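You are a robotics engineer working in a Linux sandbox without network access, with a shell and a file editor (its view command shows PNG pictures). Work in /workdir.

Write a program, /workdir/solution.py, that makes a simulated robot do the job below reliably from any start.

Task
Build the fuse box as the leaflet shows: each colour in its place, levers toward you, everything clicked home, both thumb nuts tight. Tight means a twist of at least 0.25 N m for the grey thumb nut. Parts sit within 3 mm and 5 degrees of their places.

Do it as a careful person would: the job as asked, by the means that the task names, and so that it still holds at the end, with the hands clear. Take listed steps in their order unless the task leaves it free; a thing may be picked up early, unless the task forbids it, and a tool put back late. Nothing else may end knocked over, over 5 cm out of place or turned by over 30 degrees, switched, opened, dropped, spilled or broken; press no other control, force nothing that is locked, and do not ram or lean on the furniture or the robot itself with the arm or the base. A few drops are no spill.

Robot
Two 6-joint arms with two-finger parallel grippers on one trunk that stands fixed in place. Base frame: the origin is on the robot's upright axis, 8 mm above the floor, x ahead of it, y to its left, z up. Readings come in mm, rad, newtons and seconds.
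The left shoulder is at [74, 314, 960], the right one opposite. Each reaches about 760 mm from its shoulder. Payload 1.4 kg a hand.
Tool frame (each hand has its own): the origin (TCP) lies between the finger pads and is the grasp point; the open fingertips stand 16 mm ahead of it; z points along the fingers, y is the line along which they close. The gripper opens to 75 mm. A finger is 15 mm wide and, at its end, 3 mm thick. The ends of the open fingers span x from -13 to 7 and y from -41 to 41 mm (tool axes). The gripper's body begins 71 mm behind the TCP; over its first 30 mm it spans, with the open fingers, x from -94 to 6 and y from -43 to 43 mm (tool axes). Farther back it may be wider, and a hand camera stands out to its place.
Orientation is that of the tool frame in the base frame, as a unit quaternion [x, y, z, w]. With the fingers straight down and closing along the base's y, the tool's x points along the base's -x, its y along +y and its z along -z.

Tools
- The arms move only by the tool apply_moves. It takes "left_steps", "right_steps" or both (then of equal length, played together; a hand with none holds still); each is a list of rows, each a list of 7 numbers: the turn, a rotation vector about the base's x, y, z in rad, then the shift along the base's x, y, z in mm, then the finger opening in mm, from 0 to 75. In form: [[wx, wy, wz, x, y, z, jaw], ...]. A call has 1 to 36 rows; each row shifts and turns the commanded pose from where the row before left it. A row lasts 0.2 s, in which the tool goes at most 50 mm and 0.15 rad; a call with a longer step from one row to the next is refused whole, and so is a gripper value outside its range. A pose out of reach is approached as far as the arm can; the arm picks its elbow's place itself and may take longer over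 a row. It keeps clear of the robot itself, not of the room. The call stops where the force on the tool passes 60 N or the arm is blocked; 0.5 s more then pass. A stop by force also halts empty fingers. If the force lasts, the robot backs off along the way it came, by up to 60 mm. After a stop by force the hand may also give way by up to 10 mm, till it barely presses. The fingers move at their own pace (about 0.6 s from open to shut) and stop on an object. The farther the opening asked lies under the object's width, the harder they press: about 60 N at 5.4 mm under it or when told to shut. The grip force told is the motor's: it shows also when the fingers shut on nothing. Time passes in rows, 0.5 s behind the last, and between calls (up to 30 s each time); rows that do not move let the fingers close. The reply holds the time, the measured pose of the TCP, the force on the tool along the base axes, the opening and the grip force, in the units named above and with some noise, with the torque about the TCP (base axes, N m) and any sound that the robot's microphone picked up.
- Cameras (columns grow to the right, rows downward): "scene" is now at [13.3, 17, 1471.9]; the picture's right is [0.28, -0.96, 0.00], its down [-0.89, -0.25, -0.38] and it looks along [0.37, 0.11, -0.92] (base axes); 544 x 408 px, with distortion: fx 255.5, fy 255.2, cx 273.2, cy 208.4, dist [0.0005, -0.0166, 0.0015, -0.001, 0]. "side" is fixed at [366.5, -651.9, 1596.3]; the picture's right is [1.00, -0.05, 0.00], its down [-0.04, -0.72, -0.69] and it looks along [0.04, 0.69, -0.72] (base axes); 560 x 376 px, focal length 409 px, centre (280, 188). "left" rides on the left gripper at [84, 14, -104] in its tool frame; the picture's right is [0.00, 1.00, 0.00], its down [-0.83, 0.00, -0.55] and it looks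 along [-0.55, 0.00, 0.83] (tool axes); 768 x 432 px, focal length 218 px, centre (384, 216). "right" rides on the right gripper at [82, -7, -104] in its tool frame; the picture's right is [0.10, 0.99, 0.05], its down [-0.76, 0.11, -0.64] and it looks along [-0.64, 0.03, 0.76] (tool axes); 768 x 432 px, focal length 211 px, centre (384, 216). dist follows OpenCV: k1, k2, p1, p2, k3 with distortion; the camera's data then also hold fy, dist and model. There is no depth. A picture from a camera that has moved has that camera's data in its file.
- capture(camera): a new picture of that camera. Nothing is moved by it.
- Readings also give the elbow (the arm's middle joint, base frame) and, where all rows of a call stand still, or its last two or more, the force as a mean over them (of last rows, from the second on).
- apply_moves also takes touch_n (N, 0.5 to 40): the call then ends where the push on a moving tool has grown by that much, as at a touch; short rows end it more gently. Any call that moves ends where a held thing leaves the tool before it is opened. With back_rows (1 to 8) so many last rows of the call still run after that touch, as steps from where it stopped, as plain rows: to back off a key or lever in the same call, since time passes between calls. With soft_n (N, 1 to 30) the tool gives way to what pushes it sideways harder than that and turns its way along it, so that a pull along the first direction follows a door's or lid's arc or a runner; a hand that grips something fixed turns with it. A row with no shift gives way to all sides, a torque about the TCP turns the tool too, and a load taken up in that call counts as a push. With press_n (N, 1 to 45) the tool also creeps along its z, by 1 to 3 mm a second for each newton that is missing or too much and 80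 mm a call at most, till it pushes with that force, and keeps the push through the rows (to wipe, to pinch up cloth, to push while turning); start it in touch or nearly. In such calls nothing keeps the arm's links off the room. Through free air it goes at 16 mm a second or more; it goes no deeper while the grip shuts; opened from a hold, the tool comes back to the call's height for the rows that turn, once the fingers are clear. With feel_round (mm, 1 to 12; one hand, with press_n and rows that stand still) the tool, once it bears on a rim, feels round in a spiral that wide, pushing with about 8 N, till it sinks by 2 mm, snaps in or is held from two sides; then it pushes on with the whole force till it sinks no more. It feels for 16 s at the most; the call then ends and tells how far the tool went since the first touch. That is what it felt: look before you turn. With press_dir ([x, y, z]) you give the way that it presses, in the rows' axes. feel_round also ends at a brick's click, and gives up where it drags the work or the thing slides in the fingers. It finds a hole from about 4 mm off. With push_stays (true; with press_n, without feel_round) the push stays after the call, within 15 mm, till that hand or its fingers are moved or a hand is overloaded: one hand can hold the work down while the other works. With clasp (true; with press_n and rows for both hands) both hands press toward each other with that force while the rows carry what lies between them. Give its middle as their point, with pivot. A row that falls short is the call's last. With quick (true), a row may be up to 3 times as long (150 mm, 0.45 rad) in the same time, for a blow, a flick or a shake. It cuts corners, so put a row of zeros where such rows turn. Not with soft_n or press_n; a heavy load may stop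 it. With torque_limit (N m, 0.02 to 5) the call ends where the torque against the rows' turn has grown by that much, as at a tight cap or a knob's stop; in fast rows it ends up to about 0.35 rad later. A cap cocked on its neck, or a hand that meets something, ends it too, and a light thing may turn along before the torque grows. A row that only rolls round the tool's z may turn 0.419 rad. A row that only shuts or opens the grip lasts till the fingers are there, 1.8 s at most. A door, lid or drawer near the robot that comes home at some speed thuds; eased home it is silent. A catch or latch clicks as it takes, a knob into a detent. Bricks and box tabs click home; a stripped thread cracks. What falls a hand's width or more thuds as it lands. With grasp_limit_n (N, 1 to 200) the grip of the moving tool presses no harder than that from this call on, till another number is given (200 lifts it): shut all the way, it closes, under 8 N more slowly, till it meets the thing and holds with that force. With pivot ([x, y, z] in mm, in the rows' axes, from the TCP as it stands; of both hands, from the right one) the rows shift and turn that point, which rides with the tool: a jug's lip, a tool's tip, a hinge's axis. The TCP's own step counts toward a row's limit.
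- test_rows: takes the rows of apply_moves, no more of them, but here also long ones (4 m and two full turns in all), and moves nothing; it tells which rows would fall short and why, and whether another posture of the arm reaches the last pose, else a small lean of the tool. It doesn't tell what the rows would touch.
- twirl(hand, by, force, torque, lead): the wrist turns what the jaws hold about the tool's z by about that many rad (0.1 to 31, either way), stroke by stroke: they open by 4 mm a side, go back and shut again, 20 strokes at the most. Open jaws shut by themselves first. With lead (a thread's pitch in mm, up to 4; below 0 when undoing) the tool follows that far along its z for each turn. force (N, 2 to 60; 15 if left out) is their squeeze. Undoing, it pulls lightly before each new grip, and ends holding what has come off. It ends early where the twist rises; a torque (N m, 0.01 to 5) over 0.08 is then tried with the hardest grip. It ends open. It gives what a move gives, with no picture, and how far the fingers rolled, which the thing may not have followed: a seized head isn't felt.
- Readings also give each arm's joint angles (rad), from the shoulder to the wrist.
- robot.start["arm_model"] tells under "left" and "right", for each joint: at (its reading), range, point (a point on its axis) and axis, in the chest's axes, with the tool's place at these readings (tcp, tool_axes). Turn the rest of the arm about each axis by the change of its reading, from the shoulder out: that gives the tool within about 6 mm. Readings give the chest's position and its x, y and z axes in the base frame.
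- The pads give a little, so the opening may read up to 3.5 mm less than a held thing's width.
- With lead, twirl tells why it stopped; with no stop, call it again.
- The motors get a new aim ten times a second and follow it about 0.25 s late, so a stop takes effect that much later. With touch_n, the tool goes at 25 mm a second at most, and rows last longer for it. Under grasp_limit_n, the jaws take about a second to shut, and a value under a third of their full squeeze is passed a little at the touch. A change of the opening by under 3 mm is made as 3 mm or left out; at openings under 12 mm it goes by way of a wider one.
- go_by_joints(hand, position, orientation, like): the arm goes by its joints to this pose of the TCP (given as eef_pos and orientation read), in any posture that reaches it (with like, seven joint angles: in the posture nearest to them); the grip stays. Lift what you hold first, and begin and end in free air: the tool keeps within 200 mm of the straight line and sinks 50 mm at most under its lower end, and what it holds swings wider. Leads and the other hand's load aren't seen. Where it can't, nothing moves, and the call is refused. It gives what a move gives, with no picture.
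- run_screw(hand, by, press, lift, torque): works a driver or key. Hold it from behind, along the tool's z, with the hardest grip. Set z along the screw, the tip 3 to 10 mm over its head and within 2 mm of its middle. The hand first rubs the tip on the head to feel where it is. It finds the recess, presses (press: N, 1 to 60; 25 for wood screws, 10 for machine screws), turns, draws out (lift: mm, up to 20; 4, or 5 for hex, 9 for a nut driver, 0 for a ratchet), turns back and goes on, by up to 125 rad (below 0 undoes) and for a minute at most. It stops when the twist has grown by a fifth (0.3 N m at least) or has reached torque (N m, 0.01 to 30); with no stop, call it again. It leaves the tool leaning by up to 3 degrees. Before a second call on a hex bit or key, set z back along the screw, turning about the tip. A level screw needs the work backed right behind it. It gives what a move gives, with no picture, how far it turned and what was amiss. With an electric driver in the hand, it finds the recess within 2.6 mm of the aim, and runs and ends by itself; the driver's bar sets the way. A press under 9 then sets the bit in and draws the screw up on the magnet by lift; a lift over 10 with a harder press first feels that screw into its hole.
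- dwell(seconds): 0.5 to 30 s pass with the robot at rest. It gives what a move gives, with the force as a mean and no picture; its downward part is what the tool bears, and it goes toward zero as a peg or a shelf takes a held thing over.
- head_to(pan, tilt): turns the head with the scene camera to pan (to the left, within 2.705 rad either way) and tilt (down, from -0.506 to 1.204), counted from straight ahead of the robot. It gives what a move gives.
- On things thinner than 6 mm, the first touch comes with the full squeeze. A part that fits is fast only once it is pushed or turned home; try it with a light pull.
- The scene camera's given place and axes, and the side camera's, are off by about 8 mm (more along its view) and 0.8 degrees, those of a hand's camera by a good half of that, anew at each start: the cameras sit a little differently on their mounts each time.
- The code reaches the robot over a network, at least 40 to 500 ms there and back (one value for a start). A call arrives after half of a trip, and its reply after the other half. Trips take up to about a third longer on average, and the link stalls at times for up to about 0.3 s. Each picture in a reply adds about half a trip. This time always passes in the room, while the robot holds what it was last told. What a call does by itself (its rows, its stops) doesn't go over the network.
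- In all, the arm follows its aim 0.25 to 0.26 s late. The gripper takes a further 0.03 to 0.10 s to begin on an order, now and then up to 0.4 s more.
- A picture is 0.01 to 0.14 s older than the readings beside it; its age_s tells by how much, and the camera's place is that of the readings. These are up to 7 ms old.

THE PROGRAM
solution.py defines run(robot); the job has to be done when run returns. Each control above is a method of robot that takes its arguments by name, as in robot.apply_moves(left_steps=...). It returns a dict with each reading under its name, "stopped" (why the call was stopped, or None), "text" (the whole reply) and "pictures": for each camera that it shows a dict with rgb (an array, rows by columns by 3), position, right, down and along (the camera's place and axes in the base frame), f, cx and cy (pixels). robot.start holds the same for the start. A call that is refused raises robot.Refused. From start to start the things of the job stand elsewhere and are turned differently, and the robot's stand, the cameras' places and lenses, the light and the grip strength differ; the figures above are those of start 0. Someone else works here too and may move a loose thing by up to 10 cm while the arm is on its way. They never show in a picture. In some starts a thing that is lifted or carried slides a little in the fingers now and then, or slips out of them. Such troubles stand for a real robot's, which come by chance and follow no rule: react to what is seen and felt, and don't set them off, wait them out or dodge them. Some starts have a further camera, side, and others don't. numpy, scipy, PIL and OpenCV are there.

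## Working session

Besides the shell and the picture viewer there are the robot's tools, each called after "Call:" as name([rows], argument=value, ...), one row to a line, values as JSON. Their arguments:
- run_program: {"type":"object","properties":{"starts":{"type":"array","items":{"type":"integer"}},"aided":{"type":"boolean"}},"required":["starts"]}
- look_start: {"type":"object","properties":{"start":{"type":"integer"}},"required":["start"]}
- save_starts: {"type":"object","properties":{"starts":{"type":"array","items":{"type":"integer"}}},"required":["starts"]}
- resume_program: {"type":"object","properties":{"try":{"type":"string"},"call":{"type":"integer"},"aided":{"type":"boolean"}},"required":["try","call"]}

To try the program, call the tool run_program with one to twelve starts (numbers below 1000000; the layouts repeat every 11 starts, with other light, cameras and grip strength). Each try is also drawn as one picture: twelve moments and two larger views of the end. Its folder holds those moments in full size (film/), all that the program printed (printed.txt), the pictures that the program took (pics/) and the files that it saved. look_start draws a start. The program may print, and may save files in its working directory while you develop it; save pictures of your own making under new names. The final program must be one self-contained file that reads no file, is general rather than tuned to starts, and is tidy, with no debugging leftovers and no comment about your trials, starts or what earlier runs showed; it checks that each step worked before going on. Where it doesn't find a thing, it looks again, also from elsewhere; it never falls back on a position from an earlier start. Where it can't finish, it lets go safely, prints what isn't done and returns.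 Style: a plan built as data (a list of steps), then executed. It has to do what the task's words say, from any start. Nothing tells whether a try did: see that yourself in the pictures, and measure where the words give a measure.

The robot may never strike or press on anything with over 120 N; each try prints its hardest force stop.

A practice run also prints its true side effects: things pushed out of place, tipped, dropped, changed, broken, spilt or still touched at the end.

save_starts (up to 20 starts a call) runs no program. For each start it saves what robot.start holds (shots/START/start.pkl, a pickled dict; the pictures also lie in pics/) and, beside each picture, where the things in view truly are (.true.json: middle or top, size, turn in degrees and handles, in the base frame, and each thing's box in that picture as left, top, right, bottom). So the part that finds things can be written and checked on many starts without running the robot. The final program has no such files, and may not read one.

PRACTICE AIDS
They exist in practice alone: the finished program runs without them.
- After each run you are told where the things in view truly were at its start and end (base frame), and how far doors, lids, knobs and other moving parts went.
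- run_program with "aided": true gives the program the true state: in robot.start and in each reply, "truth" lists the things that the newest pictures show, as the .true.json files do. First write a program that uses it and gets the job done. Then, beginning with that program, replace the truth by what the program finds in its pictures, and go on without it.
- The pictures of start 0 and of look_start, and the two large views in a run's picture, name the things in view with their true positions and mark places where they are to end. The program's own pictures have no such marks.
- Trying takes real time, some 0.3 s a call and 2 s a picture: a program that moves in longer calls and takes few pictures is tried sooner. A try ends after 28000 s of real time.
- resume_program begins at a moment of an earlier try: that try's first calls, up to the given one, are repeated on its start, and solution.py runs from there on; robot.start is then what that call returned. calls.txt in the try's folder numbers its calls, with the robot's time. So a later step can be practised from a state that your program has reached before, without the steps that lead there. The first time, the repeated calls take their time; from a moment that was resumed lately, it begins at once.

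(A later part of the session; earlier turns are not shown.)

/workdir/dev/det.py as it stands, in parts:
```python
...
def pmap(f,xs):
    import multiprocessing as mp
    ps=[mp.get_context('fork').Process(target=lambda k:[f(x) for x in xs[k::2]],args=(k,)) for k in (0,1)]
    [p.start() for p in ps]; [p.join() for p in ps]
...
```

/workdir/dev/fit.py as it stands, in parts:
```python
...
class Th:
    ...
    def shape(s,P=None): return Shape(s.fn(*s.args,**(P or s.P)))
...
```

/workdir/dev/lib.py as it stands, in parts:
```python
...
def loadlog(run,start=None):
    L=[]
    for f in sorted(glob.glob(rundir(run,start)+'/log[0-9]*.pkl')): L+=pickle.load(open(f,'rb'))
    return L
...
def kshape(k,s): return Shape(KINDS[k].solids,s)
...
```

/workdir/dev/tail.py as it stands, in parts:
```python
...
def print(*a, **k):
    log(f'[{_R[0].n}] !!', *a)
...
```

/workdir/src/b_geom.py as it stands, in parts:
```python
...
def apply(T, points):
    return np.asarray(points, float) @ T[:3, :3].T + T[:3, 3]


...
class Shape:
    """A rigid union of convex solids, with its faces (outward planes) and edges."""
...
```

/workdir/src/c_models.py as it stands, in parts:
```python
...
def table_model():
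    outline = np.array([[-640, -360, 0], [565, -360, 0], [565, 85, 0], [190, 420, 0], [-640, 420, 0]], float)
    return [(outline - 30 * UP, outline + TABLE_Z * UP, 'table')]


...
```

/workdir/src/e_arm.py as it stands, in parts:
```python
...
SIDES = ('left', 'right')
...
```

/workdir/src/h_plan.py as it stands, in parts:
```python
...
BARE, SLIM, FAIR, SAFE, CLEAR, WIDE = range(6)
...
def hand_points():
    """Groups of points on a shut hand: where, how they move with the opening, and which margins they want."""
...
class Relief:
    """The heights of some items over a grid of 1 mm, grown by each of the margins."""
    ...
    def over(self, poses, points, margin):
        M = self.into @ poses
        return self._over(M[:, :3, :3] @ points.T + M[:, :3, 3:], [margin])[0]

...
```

View /workdir/v/a.png

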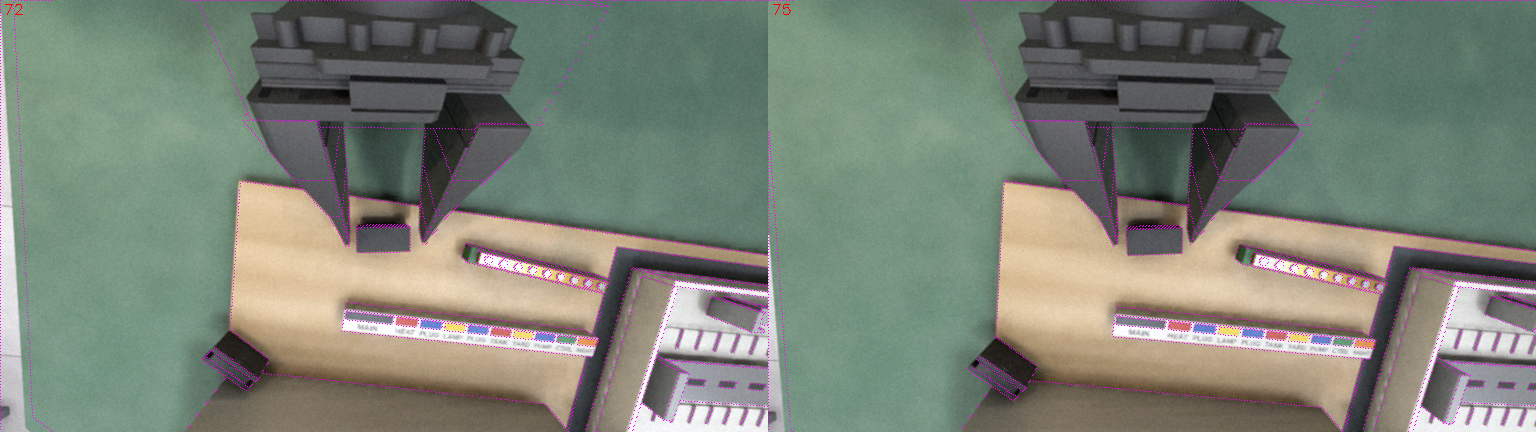

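```bash
cd /workdir && cat > /tmp/lean.py <<'E'
def one(d):
    run,st=int(d.split('/')[-1][:3]),int(d.split('start')[1]); L=loadlog(run,st); out=[]; last={}; tab=Shape(table_model())
    for e in L:
        if e['name']!='capture':
            for s in SIDES:
                if s+'_steps' in e['kw']: last[s]=e['r'].get(s+'_mean force',e['r'][s+'_wrist_force'])
        elif 'things' in e:
            s=e['kw']['camera']; T,w=e['hands'][s]; B=e['things'][0][1]
            if T[2,0]>.55 and T[2,3]<B[2,3]+35 and not any(t[4] for t in e['things']):
                R=Relief([(kshape('board',e['scale']),B),(tab,B)],B); o=[]
                for P,rate,m in hand_points():
                    Q=(P+np.outer([0,1,0],rate*w*np.ones(P.shape[1]))).T; o.append(R.over(T[None],Q,BARE).min())
                if o[3]<22: out.append((round(o[3],1),round(min(o[:2]),1),round(T[2,0],2),round(T[2,1],2),round(last[s][2]),round(w),st,e['n'],apply(T,[-94,0,-71])[:2].round().tolist()))
    return out
R=sorted(sum(pmap(one,sorted(glob.glob('/workdir/runs/02[89]_*')+glob.glob('/workdir/runs/03*'))),[]))
for r in R: print(*r)
E
./q "exec(open('/tmp/lean.py').read())" | head -70
```

```text
Traceback (most recent call last):
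  File "/workdir/dev/q.py", line 1, in <module>
    exec(open('/workdir/dev/lib.py').read()); exec(sys.argv[1])
                                              ~~~~^^^^^^^^^^^^^
  File "<string>", line 1, in <module>
  File "<string>", line 15, in <module>
TypeError: 'NoneType' object is not iterable
```

```bash
cd /workdir && sed -i 's/pmap(one,/map(one,/' /tmp/lean.py; ./q "exec(open('/tmp/lean.py').read())" | head -70
```

```text
11.0 16.4 0.78 -0.01 1 53 74 519 [349.0, 700.0]
13.0 28.9 0.8 0.0 5 53 56 212 [311.0, 84.0]
13.5 19.9 0.73 0.01 31 50 81 1036 [272.0, -112.0]
13.7 6.7 0.7 -0.01 6 44 100 175 [305.0, -156.0]
13.9 8.3 0.71 -0.01 8 44 100 165 [304.0, -153.0]
14.2 8.9 0.71 -0.01 8 44 100 75 [299.0, -158.0]
15.2 9.8 0.61 -0.0 4 51 81 192 [391.0, -154.0]
15.9 10.4 0.61 0.0 1 51 103 200 [394.0, -152.0]
18.4 19.7 0.71 0.0 2 51 81 1034 [272.0, -112.0]
21.3 15.3 0.71 -0.0 -1 44 100 72 [298.0, -158.0]
```

```bash
cd /workdir && awk -F'[][]' '$2>=1010 && $2<=1050' runs/030_start81/trace.txt | cut -c1-120;  awk -F'[][]' '$2>=165 && $2<=200' runs/032_start100/trace.txt | cut -c1-120; awk -F'[][]' '$2>=500 && $2<=530' runs/029_start74/trace.txt | cut -c1-120; grep -A8 "def table_model" src/c_models.py; ./q "
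L=loadlog(30,81); calls(L,1033,1040); L2=loadlog(32,100); calls(L2,172,180); L3=loadlog(29,74); calls(L3,517,522)
ims=[]
for LL,n in ((L,1036),(L2,caps(L2,177,190)[0]),(L3,519)):
    show(LL,[n],win=(134,0,634,330),s=1,mode='over',cols=1); ims.append(cv2.imread('/workdir/v/a.png')[:,:,::-1])
sheet(ims,3,'a')" | cut -c1-150
```

```text
[1022] green pick c4.3 r at[7,0,52] yy z[-0.7,0.0,-0.7] sk0 lean45
[1030] !! green: the fingers do not get round the green
[1030] green pick c5.4 r at[5,0,52] yy z[-0.7,0.0,-0.7] sk0 lean45
[1038] !! green: the fingers do not get round the green
[1038] green pick c6.6 r at[3,0,59] yy z[-0.7,0.0,-0.7] sk0 lean45
[1049] green fit c0.0
[167] !! grommet: the fingers do not get round the grommet
[167] grommet pick c12.2 l at[0,-4,11] yx z[0.0,0.7,-0.7] sk0 lean45
[180] grommet lay c7.6 [310.0,0.0]
[191] grommet pick c1.1 l at[0,0,8] yy z[0.0,0.0,-1.0] sk0 lean2
[501] switch pick c3.1 l at[3,0,54] yy z[-0.6,0.0,-0.8] sk0 lean53
[503] !! switch: the switch is not where it was
[511] switch pick c5.6 l at[11,0,54] yy z[-0.6,0.0,-0.8] sk0 lean53
[526] switch fit c0.0
def table_model():
    outline = np.array([[-640, -360, 0], [565, -360, 0], [565, 85, 0], [190, 420, 0], [-640, 420, 0]], float)
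    return [(outline - 30 * UP, outline + TABLE_Z * UP, 'table')]


def leaflet_model(half, paint):
    return moved(turn('x', -30), [block(half, (0, 2), (0, 1.414 * half), paint)])


1033 r 2 [2.9, -0.9, -3.9]  -> [342.1, -192.1, 772.0] F [-1, -1, 2] w 51.0 
1034 cap r  base 0.62
1035 r 3 [-0.0, -0.0, -14.2]  -> [342.2, -192.6, 770.1] F [-11, 1, 31] w 50.4 
1036 cap r  base 0.62
1037 r 4 [-0.3, -1.1, 20.7]  -> [342.6, -194.1, 778.9] F [0, 1, -2] w 51.0 
1038 r 36 [3.4, 10.7, 79.8]  -> [344.8, -182.3, 858.8] F [0, 0, 2] w 51.0 
1039 r 4 [0.3, 0.2, -75.3]  -> [345.9, -181.3, 783.3] F [0, 0, 2] w 51.0 
1040 cap r  base 0.48
172 cap l  base 0.46
173 l 2 [0.1, -0.6, 0.8]  -> [421.7, -113.9, 778.6] F [-4, 9, 2] w 44.5 
174 l 3 [0.0, -0.0, -14.0]  -> [422.2, -113.4, 767.5] F [-2, 5, 6] w 44.5 
175 cap l  base 0.44
176 l 2 [0.0, 0.0, 0.0] {'grasp_limit_n': 200} -> [422.5, -113.1, 768.7] F [-2, 2, 5] w 34.7 
177 l 3 [0.0, 0.0, 3.0]  -> [422.4, -113.2, 769.4] F [0, -2, 1] w 34.7 
178 l 3 [-0.0, 0.0, 12.0]  -> [422.4, -112.4, 778.4] F [1, -2, -1] w 34.7 
179 cap l  | grommet [327.1, -76.5, 13.0] [-9.7, 122.7, -123.1] 102 0.31 base 0.47
180 l 25 [-110.1, 137.5, -22.3]  -> [310.7, 26.1, 757.5] F [0, -1, 2] w 34.7 
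517 l 2 [-0.7, 0.0, 0.3]  -> [436.9, 669.5, 809.7] F [2, 3, -1] w 52.9 
518 l 4 [0.4, 0.3, -17.9]  -> [437.2, 669.1, 793.7] F [0, 1, 1] w 52.9 
519 cap l  base 0.55
520 l 2 [0.2, 0.2, -1.5]  -> [437.2, 670.0, 792.4] F [-2, -3, 1] w 52.9 
521 l 2 [-0.2, -0.5, -0.7]  -> [436.5, 669.0, 791.4] F [1, 2, 1] w 52.9 
522 l 2 [0.0, 0.0, 0.0] {'grasp_limit_n': 200} -> [436.9, 668.6, 791.0] F [1, 3, 0] w 43.4 
```

View /workdir/v/a.png

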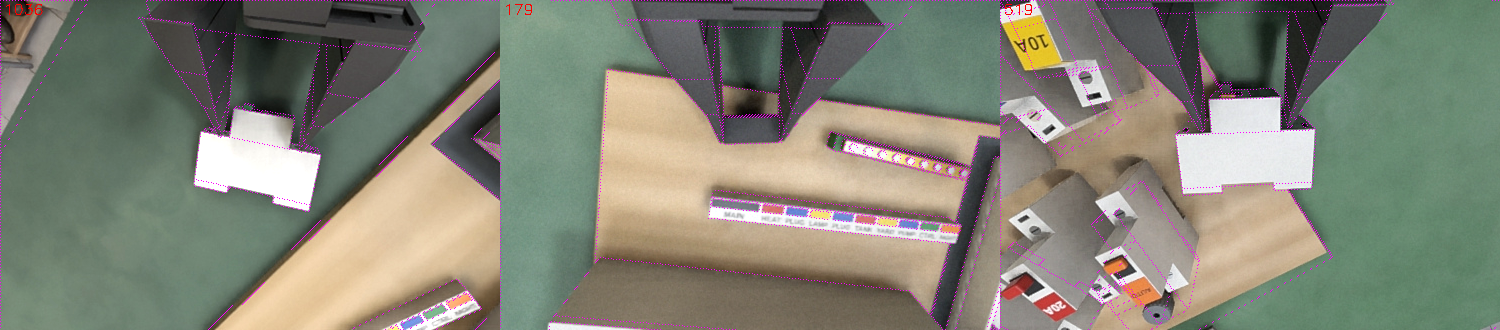

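```bash
cd /workdir && ls && wc -l src/*.py && ls runs | tail -20 && nproc && free -g
```

```text
bak
dev
exp
pics
q
runs
shots
solution.py
src
start0
v
    24 src/a_head.py
   160 src/b_geom.py
    86 src/c2_kinds.py
   132 src/c_models.py
   239 src/d_see.py
    86 src/e_arm.py
   335 src/f_find.py
   364 src/g_world.py
   555 src/h_plan.py
   345 src/i_move.py
   553 src/j_work.py
    52 src/k_job.py
  2931 total
030_start77
030_start78
030_start80
030_start81
030_start84
030_start85
031_start87
031_start90
031_start91
031_start93
031_start94
031_start95
031_start97
032_start100
032_start102
032_start103
032_start104
032_start96
032_start98
032_start99
2
               total        used        free      shared  buff/cache   available
Mem:               3           0           1           0           2           3
Swap:              0           0           0
```

```bash
cd /workdir && cat src/j_work.py
```

```text
# --------------------------------------------------------------------------------------------
# Handling parts
# --------------------------------------------------------------------------------------------

IN_HAND = np.array([0.8, 0.15, 0.8, 0.7 * DEG, 1.0 * DEG, 0.7 * DEG])    # how a part may shift when it is gripped
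LIGHT_PUSH, FIRM_PUSH, HARD_PUSH = 7.0, 18.0, 48.0      # N
SNUG, TIGHT = 0.18, 0.45        # N m
HOLD_POINTS = [(x, -68, 42.9) for x in (-100, -50, 0, 50, 100)]     # on the cover
PATIENCE = 20       # setbacks in one step; after half of them, all is surveyed anew
DITHER = [(0, 0, 0.7), (0, 0, 2.5), (1, 0, -1), (-1, 0, 1), (0, 1, 4), (0, -1, 0), (1.7, 1, -2.5), (-1.7, -1, 2.5),
          (1.7, -1, 0), (-1.7, 1, 0)]       # mm to the right, mm away, and degrees of lean to the right


class Fitter(Crew):
    def __init__(self, robot):
        super().__init__(robot)
        self.fitted = {}

    def seat(self, step):
        """The place for a step's part, counted from the base or from the fitted part that bears it."""
        place = np.array(step.place) * self.world.scale
        for part, done in self.fitted.items():
            if done.kind == step.on:
                return part.pose @ shift(place - np.array(done.place) * self.world.scale)
        return self.world.base.pose @ shift(place)

    def nearest_hand(self, point):
        free = [hand for hand in self.hands if not self.world.held_by(hand)]
        return min(free, key=lambda hand: np.linalg.norm(point - ROOT[hand.side]))

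    def seek(self, parts):
        """Looks for lost parts: where they were last, then all over the table, and at last on other things."""
        world, views = self.world, []
        slant = world.chance.normal(size=3) * [0.2, 0.2, 0]     # so that each search sees other glints and shadows
        rounds = [[(self.nearest_hand(p), np.r_[p[:2], world.ground(p)[0]], distance, UP) for distance in (240, 280, 280, 320)]
                  for p in (part.last_place for part in parts) if p is not None]
        rounds += [[(hand, *spot) for spot in self.tour(hand)] for hand in self.hands]
        for spots in rounds:
            for hand, target, distance, toward in spots:
                self.park(self.other(hand))
                views.append(self.look_at(hand, target, distance, TALLEST, toward=toward + slant, unlike=views))
            self.spot(Search(views, world), parts)
            if any(part.rel is not None for part in parts):
                return
        self.spot(Rummage(views, world), parts)
        world.strayed = [part for part in world.strayed if part not in parts]

    def take(self, hand, part, grasp):
        """Shuts the fingers on a part and makes it the hand's.  The pads centre it and square it up."""
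        world, grasps = self.world, grasps_of(part.kind, self.world.scale)
        G, width = grasps.poses[grasp], grasps.widths[grasp]
        self.open(hand, 0, grasp_limit_n=200)
        if not width - 4 < hand.width < width + 2.5:
            missed = f'the fingers shut to {hand.width:.1f} mm, not {width:.1f} mm'
            self.open(hand, max(width, hand.width) + 9)
            if not isinstance(part.parent, Hand):
                world.lose(part)
            raise Setback(missed)
        off = gap(shift(PAD_MIDDLE), inv(hand.pose) @ part.pose @ G @ shift(PAD_MIDDLE)) * [1, 0, 1, 0, 1, 0]
        pads = hand.pose @ shift(PAD_MIDDLE)
        world.put(part, pads @ twist(off) @ shift(-PAD_MIDDLE) @ inv(G), hand, IN_HAND, pads)
        part.grasp, part.hold, part.grip_width = grasp, G, hand.width

    @contextmanager
    def way_back(self, hand):
        """After a setback, takes the hand back to a little over where it is now."""
        start = self.aimed_pose(hand)
        try:
            yield
        except Setback:
            self.line(hand, raised(start, 8), 10)
            raise

    def pick(self, part, leg):
        world, hand, grasps = self.world, leg.hand, grasps_of(part.kind, self.world.scale)
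        self.park(self.other(hand))
        world.put(part, leg.pose, part.parent, spread(1.5, 60 / part.shape.radius, 0.4))
        relief, opening = world.relief(), grasps.askew(part.pose, leg.skew)[1][leg.grasp]

        def tool():
            return off_ground(world, *grasps.askew(part.pose, leg.skew))[leg.grasp]

        opening += max(extra * np.isfinite(relief.cost(tool()[None], opening + extra, FAIR)[0]) for extra in (2.5, 5))
        hand.jaw = opening = min(opening, 75.0)
        hand.open_to(opening)
        height = self.clear_above(hand, raised(tool(), 16), relief)[2, 3] - tool()[2, 3]
        self.travel(hand, raised(tool(), height), relief)
        views = [self.examine(hand, part)]
        for side in (1, -1):
            if part.doubts.max() > -0.3:
                self.go_before(hand, part.centre, 170, toward=side * part.pose[:3, 2] * [1, 1, 0] + 0.7 * UP, unlike=views)
                views.append(self.examine(hand, part))
        if len(views) > 1:
            hand.jaw = opening
            self.travel(hand, raised(tool(), height), relief)
            self.look(hand)
        self.settle(hand, raised(tool(), height - 6), 1.0)
        self.look(hand)
        self.settle(hand, raised(tool(), height - 6), 1.0)
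        with self.way_back(hand):
            self.step(hand, (6 - height) * UP, 8)
            self.look(hand)
            if self.settle(hand, tool(), 0.8, tries=3) > 2.5:
                raise Setback(f'the fingers do not get round the {part.kind}')
            if part.centre[2] < world.ground(part.centre)[0] + 4:       # a thin part is taken right at the ground
                self.step(hand, -2.5 * UP, 2)
            self.take(hand, part, leg.grasp)
        self.step(hand, 3 * UP, 3)
        self.line(hand, self.clear_above(hand, self.aimed_pose(hand), world.relief()), 12)
        self.check_grip(hand)
        self.examine(hand, part)

    def drag(self, part, leg):
        """Sets the shut fingertips lightly on a part and slides it along."""
        world, hand, relief = self.world, leg.hand, self.world.relief()
        self.park(self.other(hand))
        self.open(hand, 0)
        world.put(part, leg.pose, world.board, spread(2, 80 / part.shape.radius, 0.15))
        tip = lowest_tip(leg.tool)
        ahead = unit(apply(leg.way @ leg.tool - leg.tool, tip))

        def tool(height):
            moved = apply(part.pose @ inv(leg.pose) @ leg.tool - leg.tool, tip)
            return shift(moved * [1, 1, 0] + height * UP) @ leg.tool

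        self.travel(hand, self.clear_above(hand, tool(16), relief), relief)
        self.examine(hand, part)
        self.line(hand, tool(4), 8)
        self.look(hand)
        self.settle(hand, tool(2), 1.0, [tip], 4)
        loads = [braced(hand.side, hand.aim, share * LIGHT_PUSH * UP, tip) for share in (0, 0.25, 0.5, 0.75, 1, 1, 1)]
        way = self.straight(hand, raised(self.aimed_pose(hand), -2), leg.way @ tool(0), 7)
        loads += [braced(hand.side, aim, LIGHT_PUSH * (UP - 0.3 * ahead), tip) for aim in way]
        self.play(hand, loads, rest=2, slack=30)
        self.play(hand, between(hand.aim, way[-1], 4, 1), slack=30)
        world.put(part, leg.way @ part.pose, world.board, spread(4, 5, 0.1))
        self.line(hand, self.clear_above(hand, raised(self.aimed_pose(hand), 16), world.relief()), 6)
        self.examine(hand, part)

    def check_grip(self, hand):
        part = self.world.held_by(hand)
        if part and hand.width < min(0.8 + part.grip_width / 4, part.grip_width - 0.8):
            self.world.lose(part)
            raise Setback(f'the {part.kind} has slipped out')

    def check_hold(self, hand, part, *things):
        """Sees how the part sits in the fingers."""
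        self.check_grip(hand)
        self.world.loosen(part, IN_HAND * 0.5, hand.pose @ shift(PAD_MIDDLE))
        self.find_in_hand(part, self.look(hand, part, *things))
        if note_slide(part):
            raise Setback(f'the {part.kind} has slid in the fingers')

    def let_go(self, hand, part, parent, T):
        """Opens the fingers and lifts them.  The part is expected to come to rest at T."""
        self.open(hand, max(hand.width + 9, 15))
        distance, angle = apart(part.pose, T)
        self.line(hand, raised(self.aimed_pose(hand), 10), 10)
        self.world.put(part, T, parent, spread(1 + distance / 3, 50 / part.shape.radius + angle / 2))
        self.line(hand, self.clear_above(hand, raised(self.aimed_pose(hand), 5), self.world.relief()), 10)
        self.look(hand, self.world.base, part)

    def lay(self, part, leg):
        world, hand, relief = self.world, part.parent, self.world.relief()
        self.park(self.other(hand))
        self.travel(hand, self.clear_above(hand, leg.pose @ inv(part.rel), relief), relief)
        self.check_hold(hand, part)
        self.settle(hand, raised(leg.pose @ inv(part.rel), 4), 1.5, apply(part.rel, part.shape.corners))
        self.lower(hand, (leg.pose @ inv(part.rel))[2, 3] - 0.7)
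        self.ease(hand)
        self.let_go(hand, part, world.board, part.pose)
        for _ in range(4):
            self.open(hand, 0)
            if hand.width < 1.5:
                return
            self.wipe(hand, relief)

    def wipe(self, hand, relief):
        """Levers off what clings to a finger, by setting the fingers on the ground at another slant."""
        tips = self.aimed_pose(hand) @ shift(0, 0, TIP)
        poses = np.array([tips @ turn('y', pitch) @ shift(0, 0, -TIP) for pitch in (-30, 30)])
        self.open(hand, hand.width + 20)
        self.line(hand, poses[np.argmin(reach_cost(hand, raised(poses, -25)) + relief.cost(poses, hand.width) + poses[:, 2, 2])])
        self.lower(hand, hand.pose[2, 3] - 45)
        self.step(hand, 35 * UP, 8)

    def hand_over(self, part, leg):
        world, giver, taker, grasps = self.world, part.parent, leg.hand, grasps_of(part.kind, self.world.scale)
        G, relief = grasps.poses[leg.grasp], world.relief()
        self.park(taker)
        self.travel(giver, leg.pose @ inv(part.rel), relief)
        self.check_hold(giver, part)
        taker.jaw = grasps.openings[leg.grasp] + 4
        self.travel(taker, part.pose @ G @ shift(0, 0, -60), relief)
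        self.examine(taker, part)
        with self.way_back(taker):
            self.settle(taker, part.pose @ G @ shift(0, 0, -40), 3)
            self.find_in_hand(part, self.look(taker))
            for back, tolerance in ((30, 3), (18, 1.2), (0, 0.8)):
                self.settle(taker, part.pose @ G @ shift(0, 0, -back), tolerance)
                self.look(taker)
            self.look(giver)
            self.settle(taker, part.pose @ G, 0.8)
            self.take(taker, part, leg.grasp)
        self.open(giver, giver.width + 12)
        self.line(giver, self.aimed_pose(giver) @ shift(0, 0, -50), 12)
        self.look(giver)
        self.park(giver)

    def fit(self, part, leg, step):
        """Puts a held part into its place, lets go of it, and pushes it home if it is not there yet."""
        world, hand, self.clicked = self.world, part.parent, False

        def home():
            return self.clicked if step.snaps else self.in_place(part, step)

        if not self.insert(part, leg, step):
            self.lay(part, Route(world, part).put_down())
            raise Setback(f'the {part.kind} does not go into its place')
        self.ease(hand)
        self.let_go(hand, part, world.base, self.seat(step) @ shift(0, 0, step.thread) @ leg.pose)
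        if step.push and not home():
            self.push_home(part, step)
        if not home():
            raise Setback(f'the {part.kind} is not home')

    def insert(self, part, leg, step):
        """Lowers a held part into its place, a little to another side each time, till it goes in."""
        world, hand, relief = self.world, part.parent, self.world.relief()
        aside, middle, pushes = 4 * step.abuts, shift(part.shape.middle), 3 if step.abuts else 1

        def tool(height, x=0.0, y=0.0, lean=0.0):
            return self.seat(step) @ shift(x, y, height) @ middle @ turn('y', lean) @ inv(middle) @ leg.pose @ inv(part.rel)

        def align(T, tolerance, tries=8):
            return self.settle(hand, T, tolerance, apply(part.rel, part.shape.corners), tries)

        def look():
            for eye in eyes:
                self.look(eye)

        def offsets():
            corners = apply(part.rel, part.shape.corners)
            return apply(hand.pose, corners) - apply(tool(0), corners)

        def height():
            return np.percentile(offsets()[:, 2], 70)

        def sinks():
            self.lower(hand, tool(step.release)[2, 3])
            if height() > step.release + step.proud:
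                self.rub(hand, part)
                self.lower(hand, tool(step.release)[2, 3])
            world.loosen(part, IN_HAND, hand.pose @ shift(PAD_MIDDLE))
            look()
            return self.clicked or height() < step.release + 4.5 and np.linalg.norm(offsets().mean(0)[:2]) < 3

        self.park(self.other(hand))
        self.travel(hand, self.clear_above(hand, tool(step.entry, aside), relief), relief)
        self.jog(0.5)
        self.check_hold(hand, part, world.base)
        for level in np.arange(step.entry + 2, height() + 12, 16)[::-1]:
            align(tool(min(level, max(height(), step.entry + 2)), aside), 1.8, 3)
        for x, y, lean in DITHER:
            eyes = self.watch(hand, part) + [hand]
            for tolerance in (1.0, 0.6):
                look()
                miss = align(tool(step.entry, x + aside / 10, y, lean * step.abuts), tolerance)
            if miss < 3.5 and sinks():
                self.park(self.other(hand))
                force, pushes = min(HARD_PUSH, 4 / abs(leverage(hand.side, hand.arm.q, PAD_MIDDLE)[3:, 2]).max()), pushes - 1
                if not step.snaps or self.clicked or self.press(hand, force, PAD_MIDDLE, step):
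                    return True
                if force < 0.9 * HARD_PUSH or not pushes:
                    return True
            self.step(hand, (tool(max(step.entry + 1, height() + 3))[2, 3] - self.aimed_pose(hand)[2, 3]) * UP, 6)
            self.jog(1.0)
            self.check_hold(hand, part, world.base)
        return False

    def jog(self, size):
        """Allows for the box having been pushed a little, and the cover on it within its play."""
        world = self.world
        world.loosen(world.board, spread(0.2 * size, 0.04 * size, 0))
        world.loosen(world.base, spread(size, 0.4 * size, 0.1))
        for part, step in self.fitted.items():
            if part.kind == 'cover':
                world.fade(part, inv(world.base.pose) @ self.seat(step), 1 - 0.25 * size, spread(1, 0.5, 0.4))

    def in_place(self, part, step):
        """Whether a part is seen to sit in its place, or on the thread over it."""
        middle = shift(part.shape.middle)
        offs = [gap(self.seat(step) @ middle, part.pose @ twin @ middle) for twin in KINDS[part.kind].twins]
        off = min(offs, key=lambda off: np.linalg.norm(off[3:]))
        if step.thread:
            off[2], off[5] = max(off[2] - step.thread - 2, 0), 0
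        return part.seen and np.linalg.norm(off[:3]) < 2.5 and np.linalg.norm(off[3:]) < (4.5 + step.thread) * DEG

    def watch(self, hand, part):
        """Brings the other hand's camera to see a held part from the side.  Lists that hand if it gets there."""
        watcher, top = self.other(hand), apply(part.pose, part.shape.high * UP)
        side = unit(np.cross(UP, hand.camera.pose[:3, 3] - hand.pose[:3, 3]))
        try:
            self.go_before(watcher, top, 190, toward=side * np.sign(side @ (ROOT[watcher.side] - top)) + UP)
        except Setback:
            return []
        return [watcher]

    def lower(self, hand, level):
        """Goes down in short steps till the tool is at a level, or touches something."""
        for _ in range(12):
            if hand.force[2] < TOUCH and hand.pose[2, 3] > level + 0.7:
                self.step(hand, max(level - hand.pose[2, 3], -4) * UP, 2, rest=2)

    def rub(self, hand, part):
        """Circles and twists a part that bears lightly on a rim, so that it finds its way in."""
        start, centre = self.aimed_pose(hand), shift(part.centre)
        sizes, angles = np.sin(np.linspace(0, np.pi, 24)), np.arange(24) * 50 * DEG
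        moves = [shift(2.8 * size * np.cos(a), 2.8 * size * np.sin(a), 0) @ turn('z', 1.2 * size * np.sin(0.6 * a))
                 for size, a in zip(sizes, angles)]
        self.play(hand, [self.aim_for(hand, centre @ move @ inv(centre) @ start) for move in moves], rest=2)
        self.jog(0.5)

    def touch(self, hands, thing, points, avoided=None):
        """Sets a hand's shut fingertips on one of some points of a thing, clear of the other hand's `avoided` poses."""
        world, relief, ways = self.world, self.world.relief(), []
        for hand, point in itertools.product(hands, points):
            poses = facing(hand.side, apply(thing.pose, point)) @ LEANS @ shift(0, 0, -TIP)
            cost = reach_cost(hand, poses) + relief.cost(raised(poses, 5), 0) + 8 * (1 + poses[:, 2, 2]) + abs(poses[:, 2, 1])
            if avoided is not None:
                room = least_gap(arm_balls(hand.side, poses), arm_balls(self.other(hand).side, avoided)).min(1)
                cost += np.where(room > 35, 100 / np.maximum(room, 35), np.inf)
            ways.append((cost.min(), hand, inv(thing.pose) @ poses[np.argmin(cost)]))
        cost, hand, G = min(ways, key=lambda way: way[0])
        if not np.isfinite(cost):
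            return None
        self.park(self.other(hand))
        self.open(hand, 0)
        high = self.clear_above(hand, thing.pose @ G, relief)
        height = high[2, 3] - (thing.pose @ G)[2, 3]
        self.travel(hand, high, relief)
        self.look(hand, world.base)
        self.settle(hand, raised(thing.pose @ G, height - 5), 1.0, [[0, 0, TIP]])
        self.step(hand, (5 - height) * UP, 4)
        self.lower(hand, hand.pose[2, 3] - 8)
        return hand

    def push_home(self, part, step):
        """Pushes a part down with shut fingertips."""
        world = self.world
        proud = part.centre[2] - apply(self.seat(step), part.shape.middle)[2]
        point = apply(inv(part.pose) @ raised(self.seat(step), proud), np.array(step.push) * world.scale)
        hand = self.touch(self.hands, part, [point])
        if hand:
            self.press(hand, HARD_PUSH if step.snaps else FIRM_PUSH, [0, 0, TIP], step)
            self.step(hand, 25 * UP)
            world.put(part, raised(part.pose, -proud), world.base, spread(2, 2))
            self.look(hand, world.base)

    @contextmanager
    def pressing(self, hand, force, point, slant=0.0):
        """Pushes down ever harder, till something snaps home or the force is reached, and later eases off.

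        With a `slant`, that share of the push goes toward the left of the box."""
        start, load = hand.aim, np.zeros(3)
        up, out = UP + slant * self.world.base.pose[:3, 0], unit((apply(hand.pose, WRIST) - ROOT[hand.side]) * [1, 1, 0])
        spot = flexed(hand.side, hand.arm.q, hand.force * UP, point)
        try:
            for _ in range(16):
                strayed = (flexed(hand.side, hand.arm.q, hand.force * UP, point) - spot) * [1, 1, 0]
                if self.clicked or hand.force[2] > force - 1.5 or np.linalg.norm(strayed) > 8.5:
                    break
                aside = hand.force - hand.force[2] * up
                aside -= 0.75 * out * (out @ aside)     # friction shows most along the arm
                load += min(4.5, force - hand.force[2]) * up + 0.6 * (strayed if np.linalg.norm(strayed) > 3.5 else -aside)
                self.play(hand, between(hand.aim, braced(hand.side, start, load, point), 5, 2.5), rest=2)
            yield
        finally:
            self.play(hand, between(hand.aim, start, 8, 4), rest=2)

    def press(self, hand, force, point, step):
        with self.pressing(hand, force, point, 0.06 * step.abuts):
            return self.clicked

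    def ease(self, hand):
        for _ in range(5):
            if hand.force[2] > 3:
                self.step(hand, 0.55 * hand.force[2] * UP, 6, rest=2)

    def longest_stroke(self, step, relief, opening):
        """The hand and grasp that turn a nut the farthest in one stroke, and the stroke's headings."""
        found, headings = [], np.arange(540, 0, -7.5)
        for hand, lean in itertools.product(self.hands, range(-20, 56, 5)):
            G = shift(0, 0, 13) @ turn('y', 180 - lean) @ shift(-PAD_MIDDLE)
            poses = self.seat(step) @ np.array([turn('z', heading) for heading in headings]) @ G
            cost = np.maximum(reach_cost(hand, poses), reach_cost(hand, raised(poses, 15))) + relief.cost(poses, opening)
            for count in range(4, 25):
                worst = np.lib.stride_tricks.sliding_window_view(cost, count).max(1)
                first = np.argmin(worst)
                found.append((worst[first] + 60 / count + abs(lean) / 50, hand, G, headings[first:first + count]))
        cost, *stroke = min(found, key=lambda stroke: stroke[0])
        if not np.isfinite(cost):
            raise Setback('no hand can turn the nut')
        return stroke

    def tighten(self, part, step):
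        """Screws a nut down while the other hand holds the box."""
        world, opening = self.world, 2 * part.shape.high[0] + 19
        hand, G, headings = self.longest_stroke(step, world.relief([part]), opening)
        cover = next(thing for thing in self.fitted if thing.kind == 'cover')

        def tool(heading):
            return self.seat(step) @ turn('z', heading) @ G

        stroke = np.array([raised(tool(heading), height) for heading in headings for height in (0, 50)])
        helper = self.touch([self.other(hand)], cover, np.array(HOLD_POINTS) * world.scale, stroke)
        if not helper:
            self.park(self.other(hand))
        with self.pressing(helper, FIRM_PUSH, [0, 0, TIP]) if helper else nullcontext():
            hand.jaw = opening
            self.travel(hand, self.clear_above(hand, raised(tool(headings[0]), 20), world.relief()), world.relief())
            self.jog(0.5)
            self.look(hand, world.base, part)
            if not self.in_place(part, step):
                world.put(part, part.pose, world.board, spread(1, 3))
                raise Setback('the nut is not on its stud')
            self.settle(hand, raised(tool(headings[0]), 18), 1.5, [PAD_MIDDLE], 3)
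            self.line(hand, tool(headings[0]), 8)
            try:
                tight = any(self.turn_nut(hand, part, tool, headings, turned > 8 * 360)
                            for turned in np.arange(0, 11 * 360, np.ptp(headings)))
            finally:
                self.open(hand, opening)
            self.line(hand, self.clear_above(hand, raised(self.aimed_pose(hand), 20), world.relief()), 10)
            self.park(hand)
        if not tight:
            if (part.pose - self.seat(step))[2, 3] > step.thread - 1:
                world.put(part, part.pose, world.board, spread(1, 3))     # it has not caught, and can be lifted off
            raise Setback('the nut does not get tight')

    def turn_nut(self, hand, part, tool, headings, overdue):
        """One stroke with a grip that slips before the thread is hurt, and a hard one if the nut is snug."""
        opening = hand.jaw

        def swivel(headings):
            self.play(hand, [self.aim_for(hand, tool(heading)) for heading in headings], rest=2)
            return hand.torque[2]

        def grip(force):
            self.world.loosen(part, spread(0.2, 0.3, 3), part.pose)
            self.jog(0.3)
            self.look(hand)
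            self.settle(hand, tool(headings[0]), 1.5, [PAD_MIDDLE], 2)
            self.open(hand, 0, grasp_limit_n=force)
            if hand.width < 1.6 * part.shape.high[0]:
                raise Setback('the fingers miss the nut')

        def go_back(last):
            self.open(hand, opening)
            self.play(hand, [self.aim_for(hand, tool(heading)) for heading in headings[headings >= last][::-1]])

        grip(18)
        snug = swivel(headings) > SNUG or overdue
        print('nut', hand.torque, hand.force.round(), hand.width, snug, _fmt(inv(tool(0)) @ part.pose), _fmt(self.world.base.rel))
        go_back(headings[-1])
        if not snug:
            return False
        grip(200)
        twists = [0.0] * 3
        for heading in np.arange(headings[0], headings[-1], -3.0)[1:]:
            twists.append(swivel([heading]))
            if np.mean(twists[-4:]) >= TIGHT or min(twists[-2:]) >= 1.1 * TIGHT:
                print('final', twists)
                swivel([heading + 3])
                return True
            if len(twists) > 10 and max(twists[-3:]) < SNUG - 0.04:
                break
        print('final', twists)
        go_back(heading)
        return False

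    def bring(self, step):
        """Takes a part of the step's kind from where it lies to its place.  Tells whether that has worked."""
        actions = {'drag': self.drag, 'pick': self.pick, 'lay': self.lay, 'pass': self.hand_over,
                   'fit': lambda part, leg: self.fit(part, leg, step)}
        shunned, part, leg, placed, setbacks = [], None, None, False, 0
        for _ in range(6 * PATIENCE):
            try:
                if placed:
                    if step.thread:
                        self.tighten(part, step)
                    self.fitted[part] = step
                    return True
                if setbacks == PATIENCE // 2:
                    shunned, setbacks = [], setbacks + 1
                    self.withdraw()
                    self.survey()
                if leg and leg.then and not note_slide(part):
                    leg = leg.then
                else:
                    part, leg = self.choose(step, shunned)
                if leg.action == 'pick' and part.kind == step.kind:
                    shunned.append((leg.hand, leg.grasp))
                actions[leg.action](part, leg)
                placed = leg.action == 'fit'
            except Setback as trouble:
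                print(f'{step.kind}: {trouble}')
                leg, placed, setbacks = None, placed and part.parent is self.world.base, setbacks + 1
                if setbacks > PATIENCE:
                    break
        return False

    def choose(self, step, shunned):
        """The part that is easiest to bring, or one that is in its way, and its next leg."""
        world, goal = self.world, raised(self.seat(step), step.release)
        for hand in self.hands:
            self.check_grip(hand)
            if part := world.held_by(hand):
                leg = part.kind == step.kind and Route(world, part, goal, shunned).next_leg()
                return part, leg or Route(world, part).put_down()
        wanted = [part for part in world.parts if part.kind == step.kind and part not in self.fitted]
        if all(part.rel is None for part in wanted):
            self.seek(wanted)
        while world.strayed:        # they might be run into
            self.seek(world.strayed[:1])
        loose = [part for part in world.parts if part.rel is not None and part not in self.fitted]
        wanted = [part for part in wanted if part in loose]
        for part, other in itertools.product(wanted, loose):
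            if other.kind == step.hinders and (later := Route(world, other).cost_beside(part, goal)) > 6:
                now, first, leg = first_move(world, other, loose)
                if now + (2 if first is other else now) < later:
                    return first, leg
        for target in (goal, None):     # if no route is seen, it may help to lay the part down anew
            ways = [first_move(world, part, loose, target, shunned) for part in wanted]
            if any(leg for *_, leg in ways):
                return min(ways, key=lambda way: way[0])[1:]
        for part in wanted:
            world.lose(part)
        raise Setback('no way to bring it is found' if wanted else 'it is not in sight')

    def withdraw(self):
        """Lays down what the hands hold, and takes them away from the work."""
        for hand in sorted(self.hands, key=lambda hand: not self.world.held_by(hand)):
            for _ in range(3):
                with suppress(Setback):
                    self.check_grip(hand)
                    if part := self.world.held_by(hand):
                        self.lay(part, Route(self.world, part).put_down())
            with suppress(Setback):
                self.open(hand, max(hand.width + 9, 15))
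                self.park(hand)
```

```bash
cd /workdir && cat dev/mk.sh && (N=200 timeout 560 dev/mk.sh 0 19 30_76 30_80 > /tmp/all.txt 2>&1; grep -h -e ': ' -e FAIL -e calls /tmp/all.txt | head -40)
```

```text
#!/bin/bash
# mk.sh first last svs... : mock in two processes
export OMP_NUM_THREADS=1; a=$1; b=$2; shift; shift
printf '%s\n' "$@" | xargs -P2 -I{} sh -c "timeout 1500 python3 /workdir/dev/runmock.py $a $b {} > /tmp/m_{}.txt 2>&1"
for s in "$@"; do grep -hv -e "^   off" -e "^nut \[" -e "^final" /tmp/m_$s.txt | sed 's/^\[0\] //' | cut -c1-150 | uniq | tail -${N:-20}; done
start 30_76 calls 737 pics 299 time 156
start 30_80 calls 905 pics 374 time 280
```

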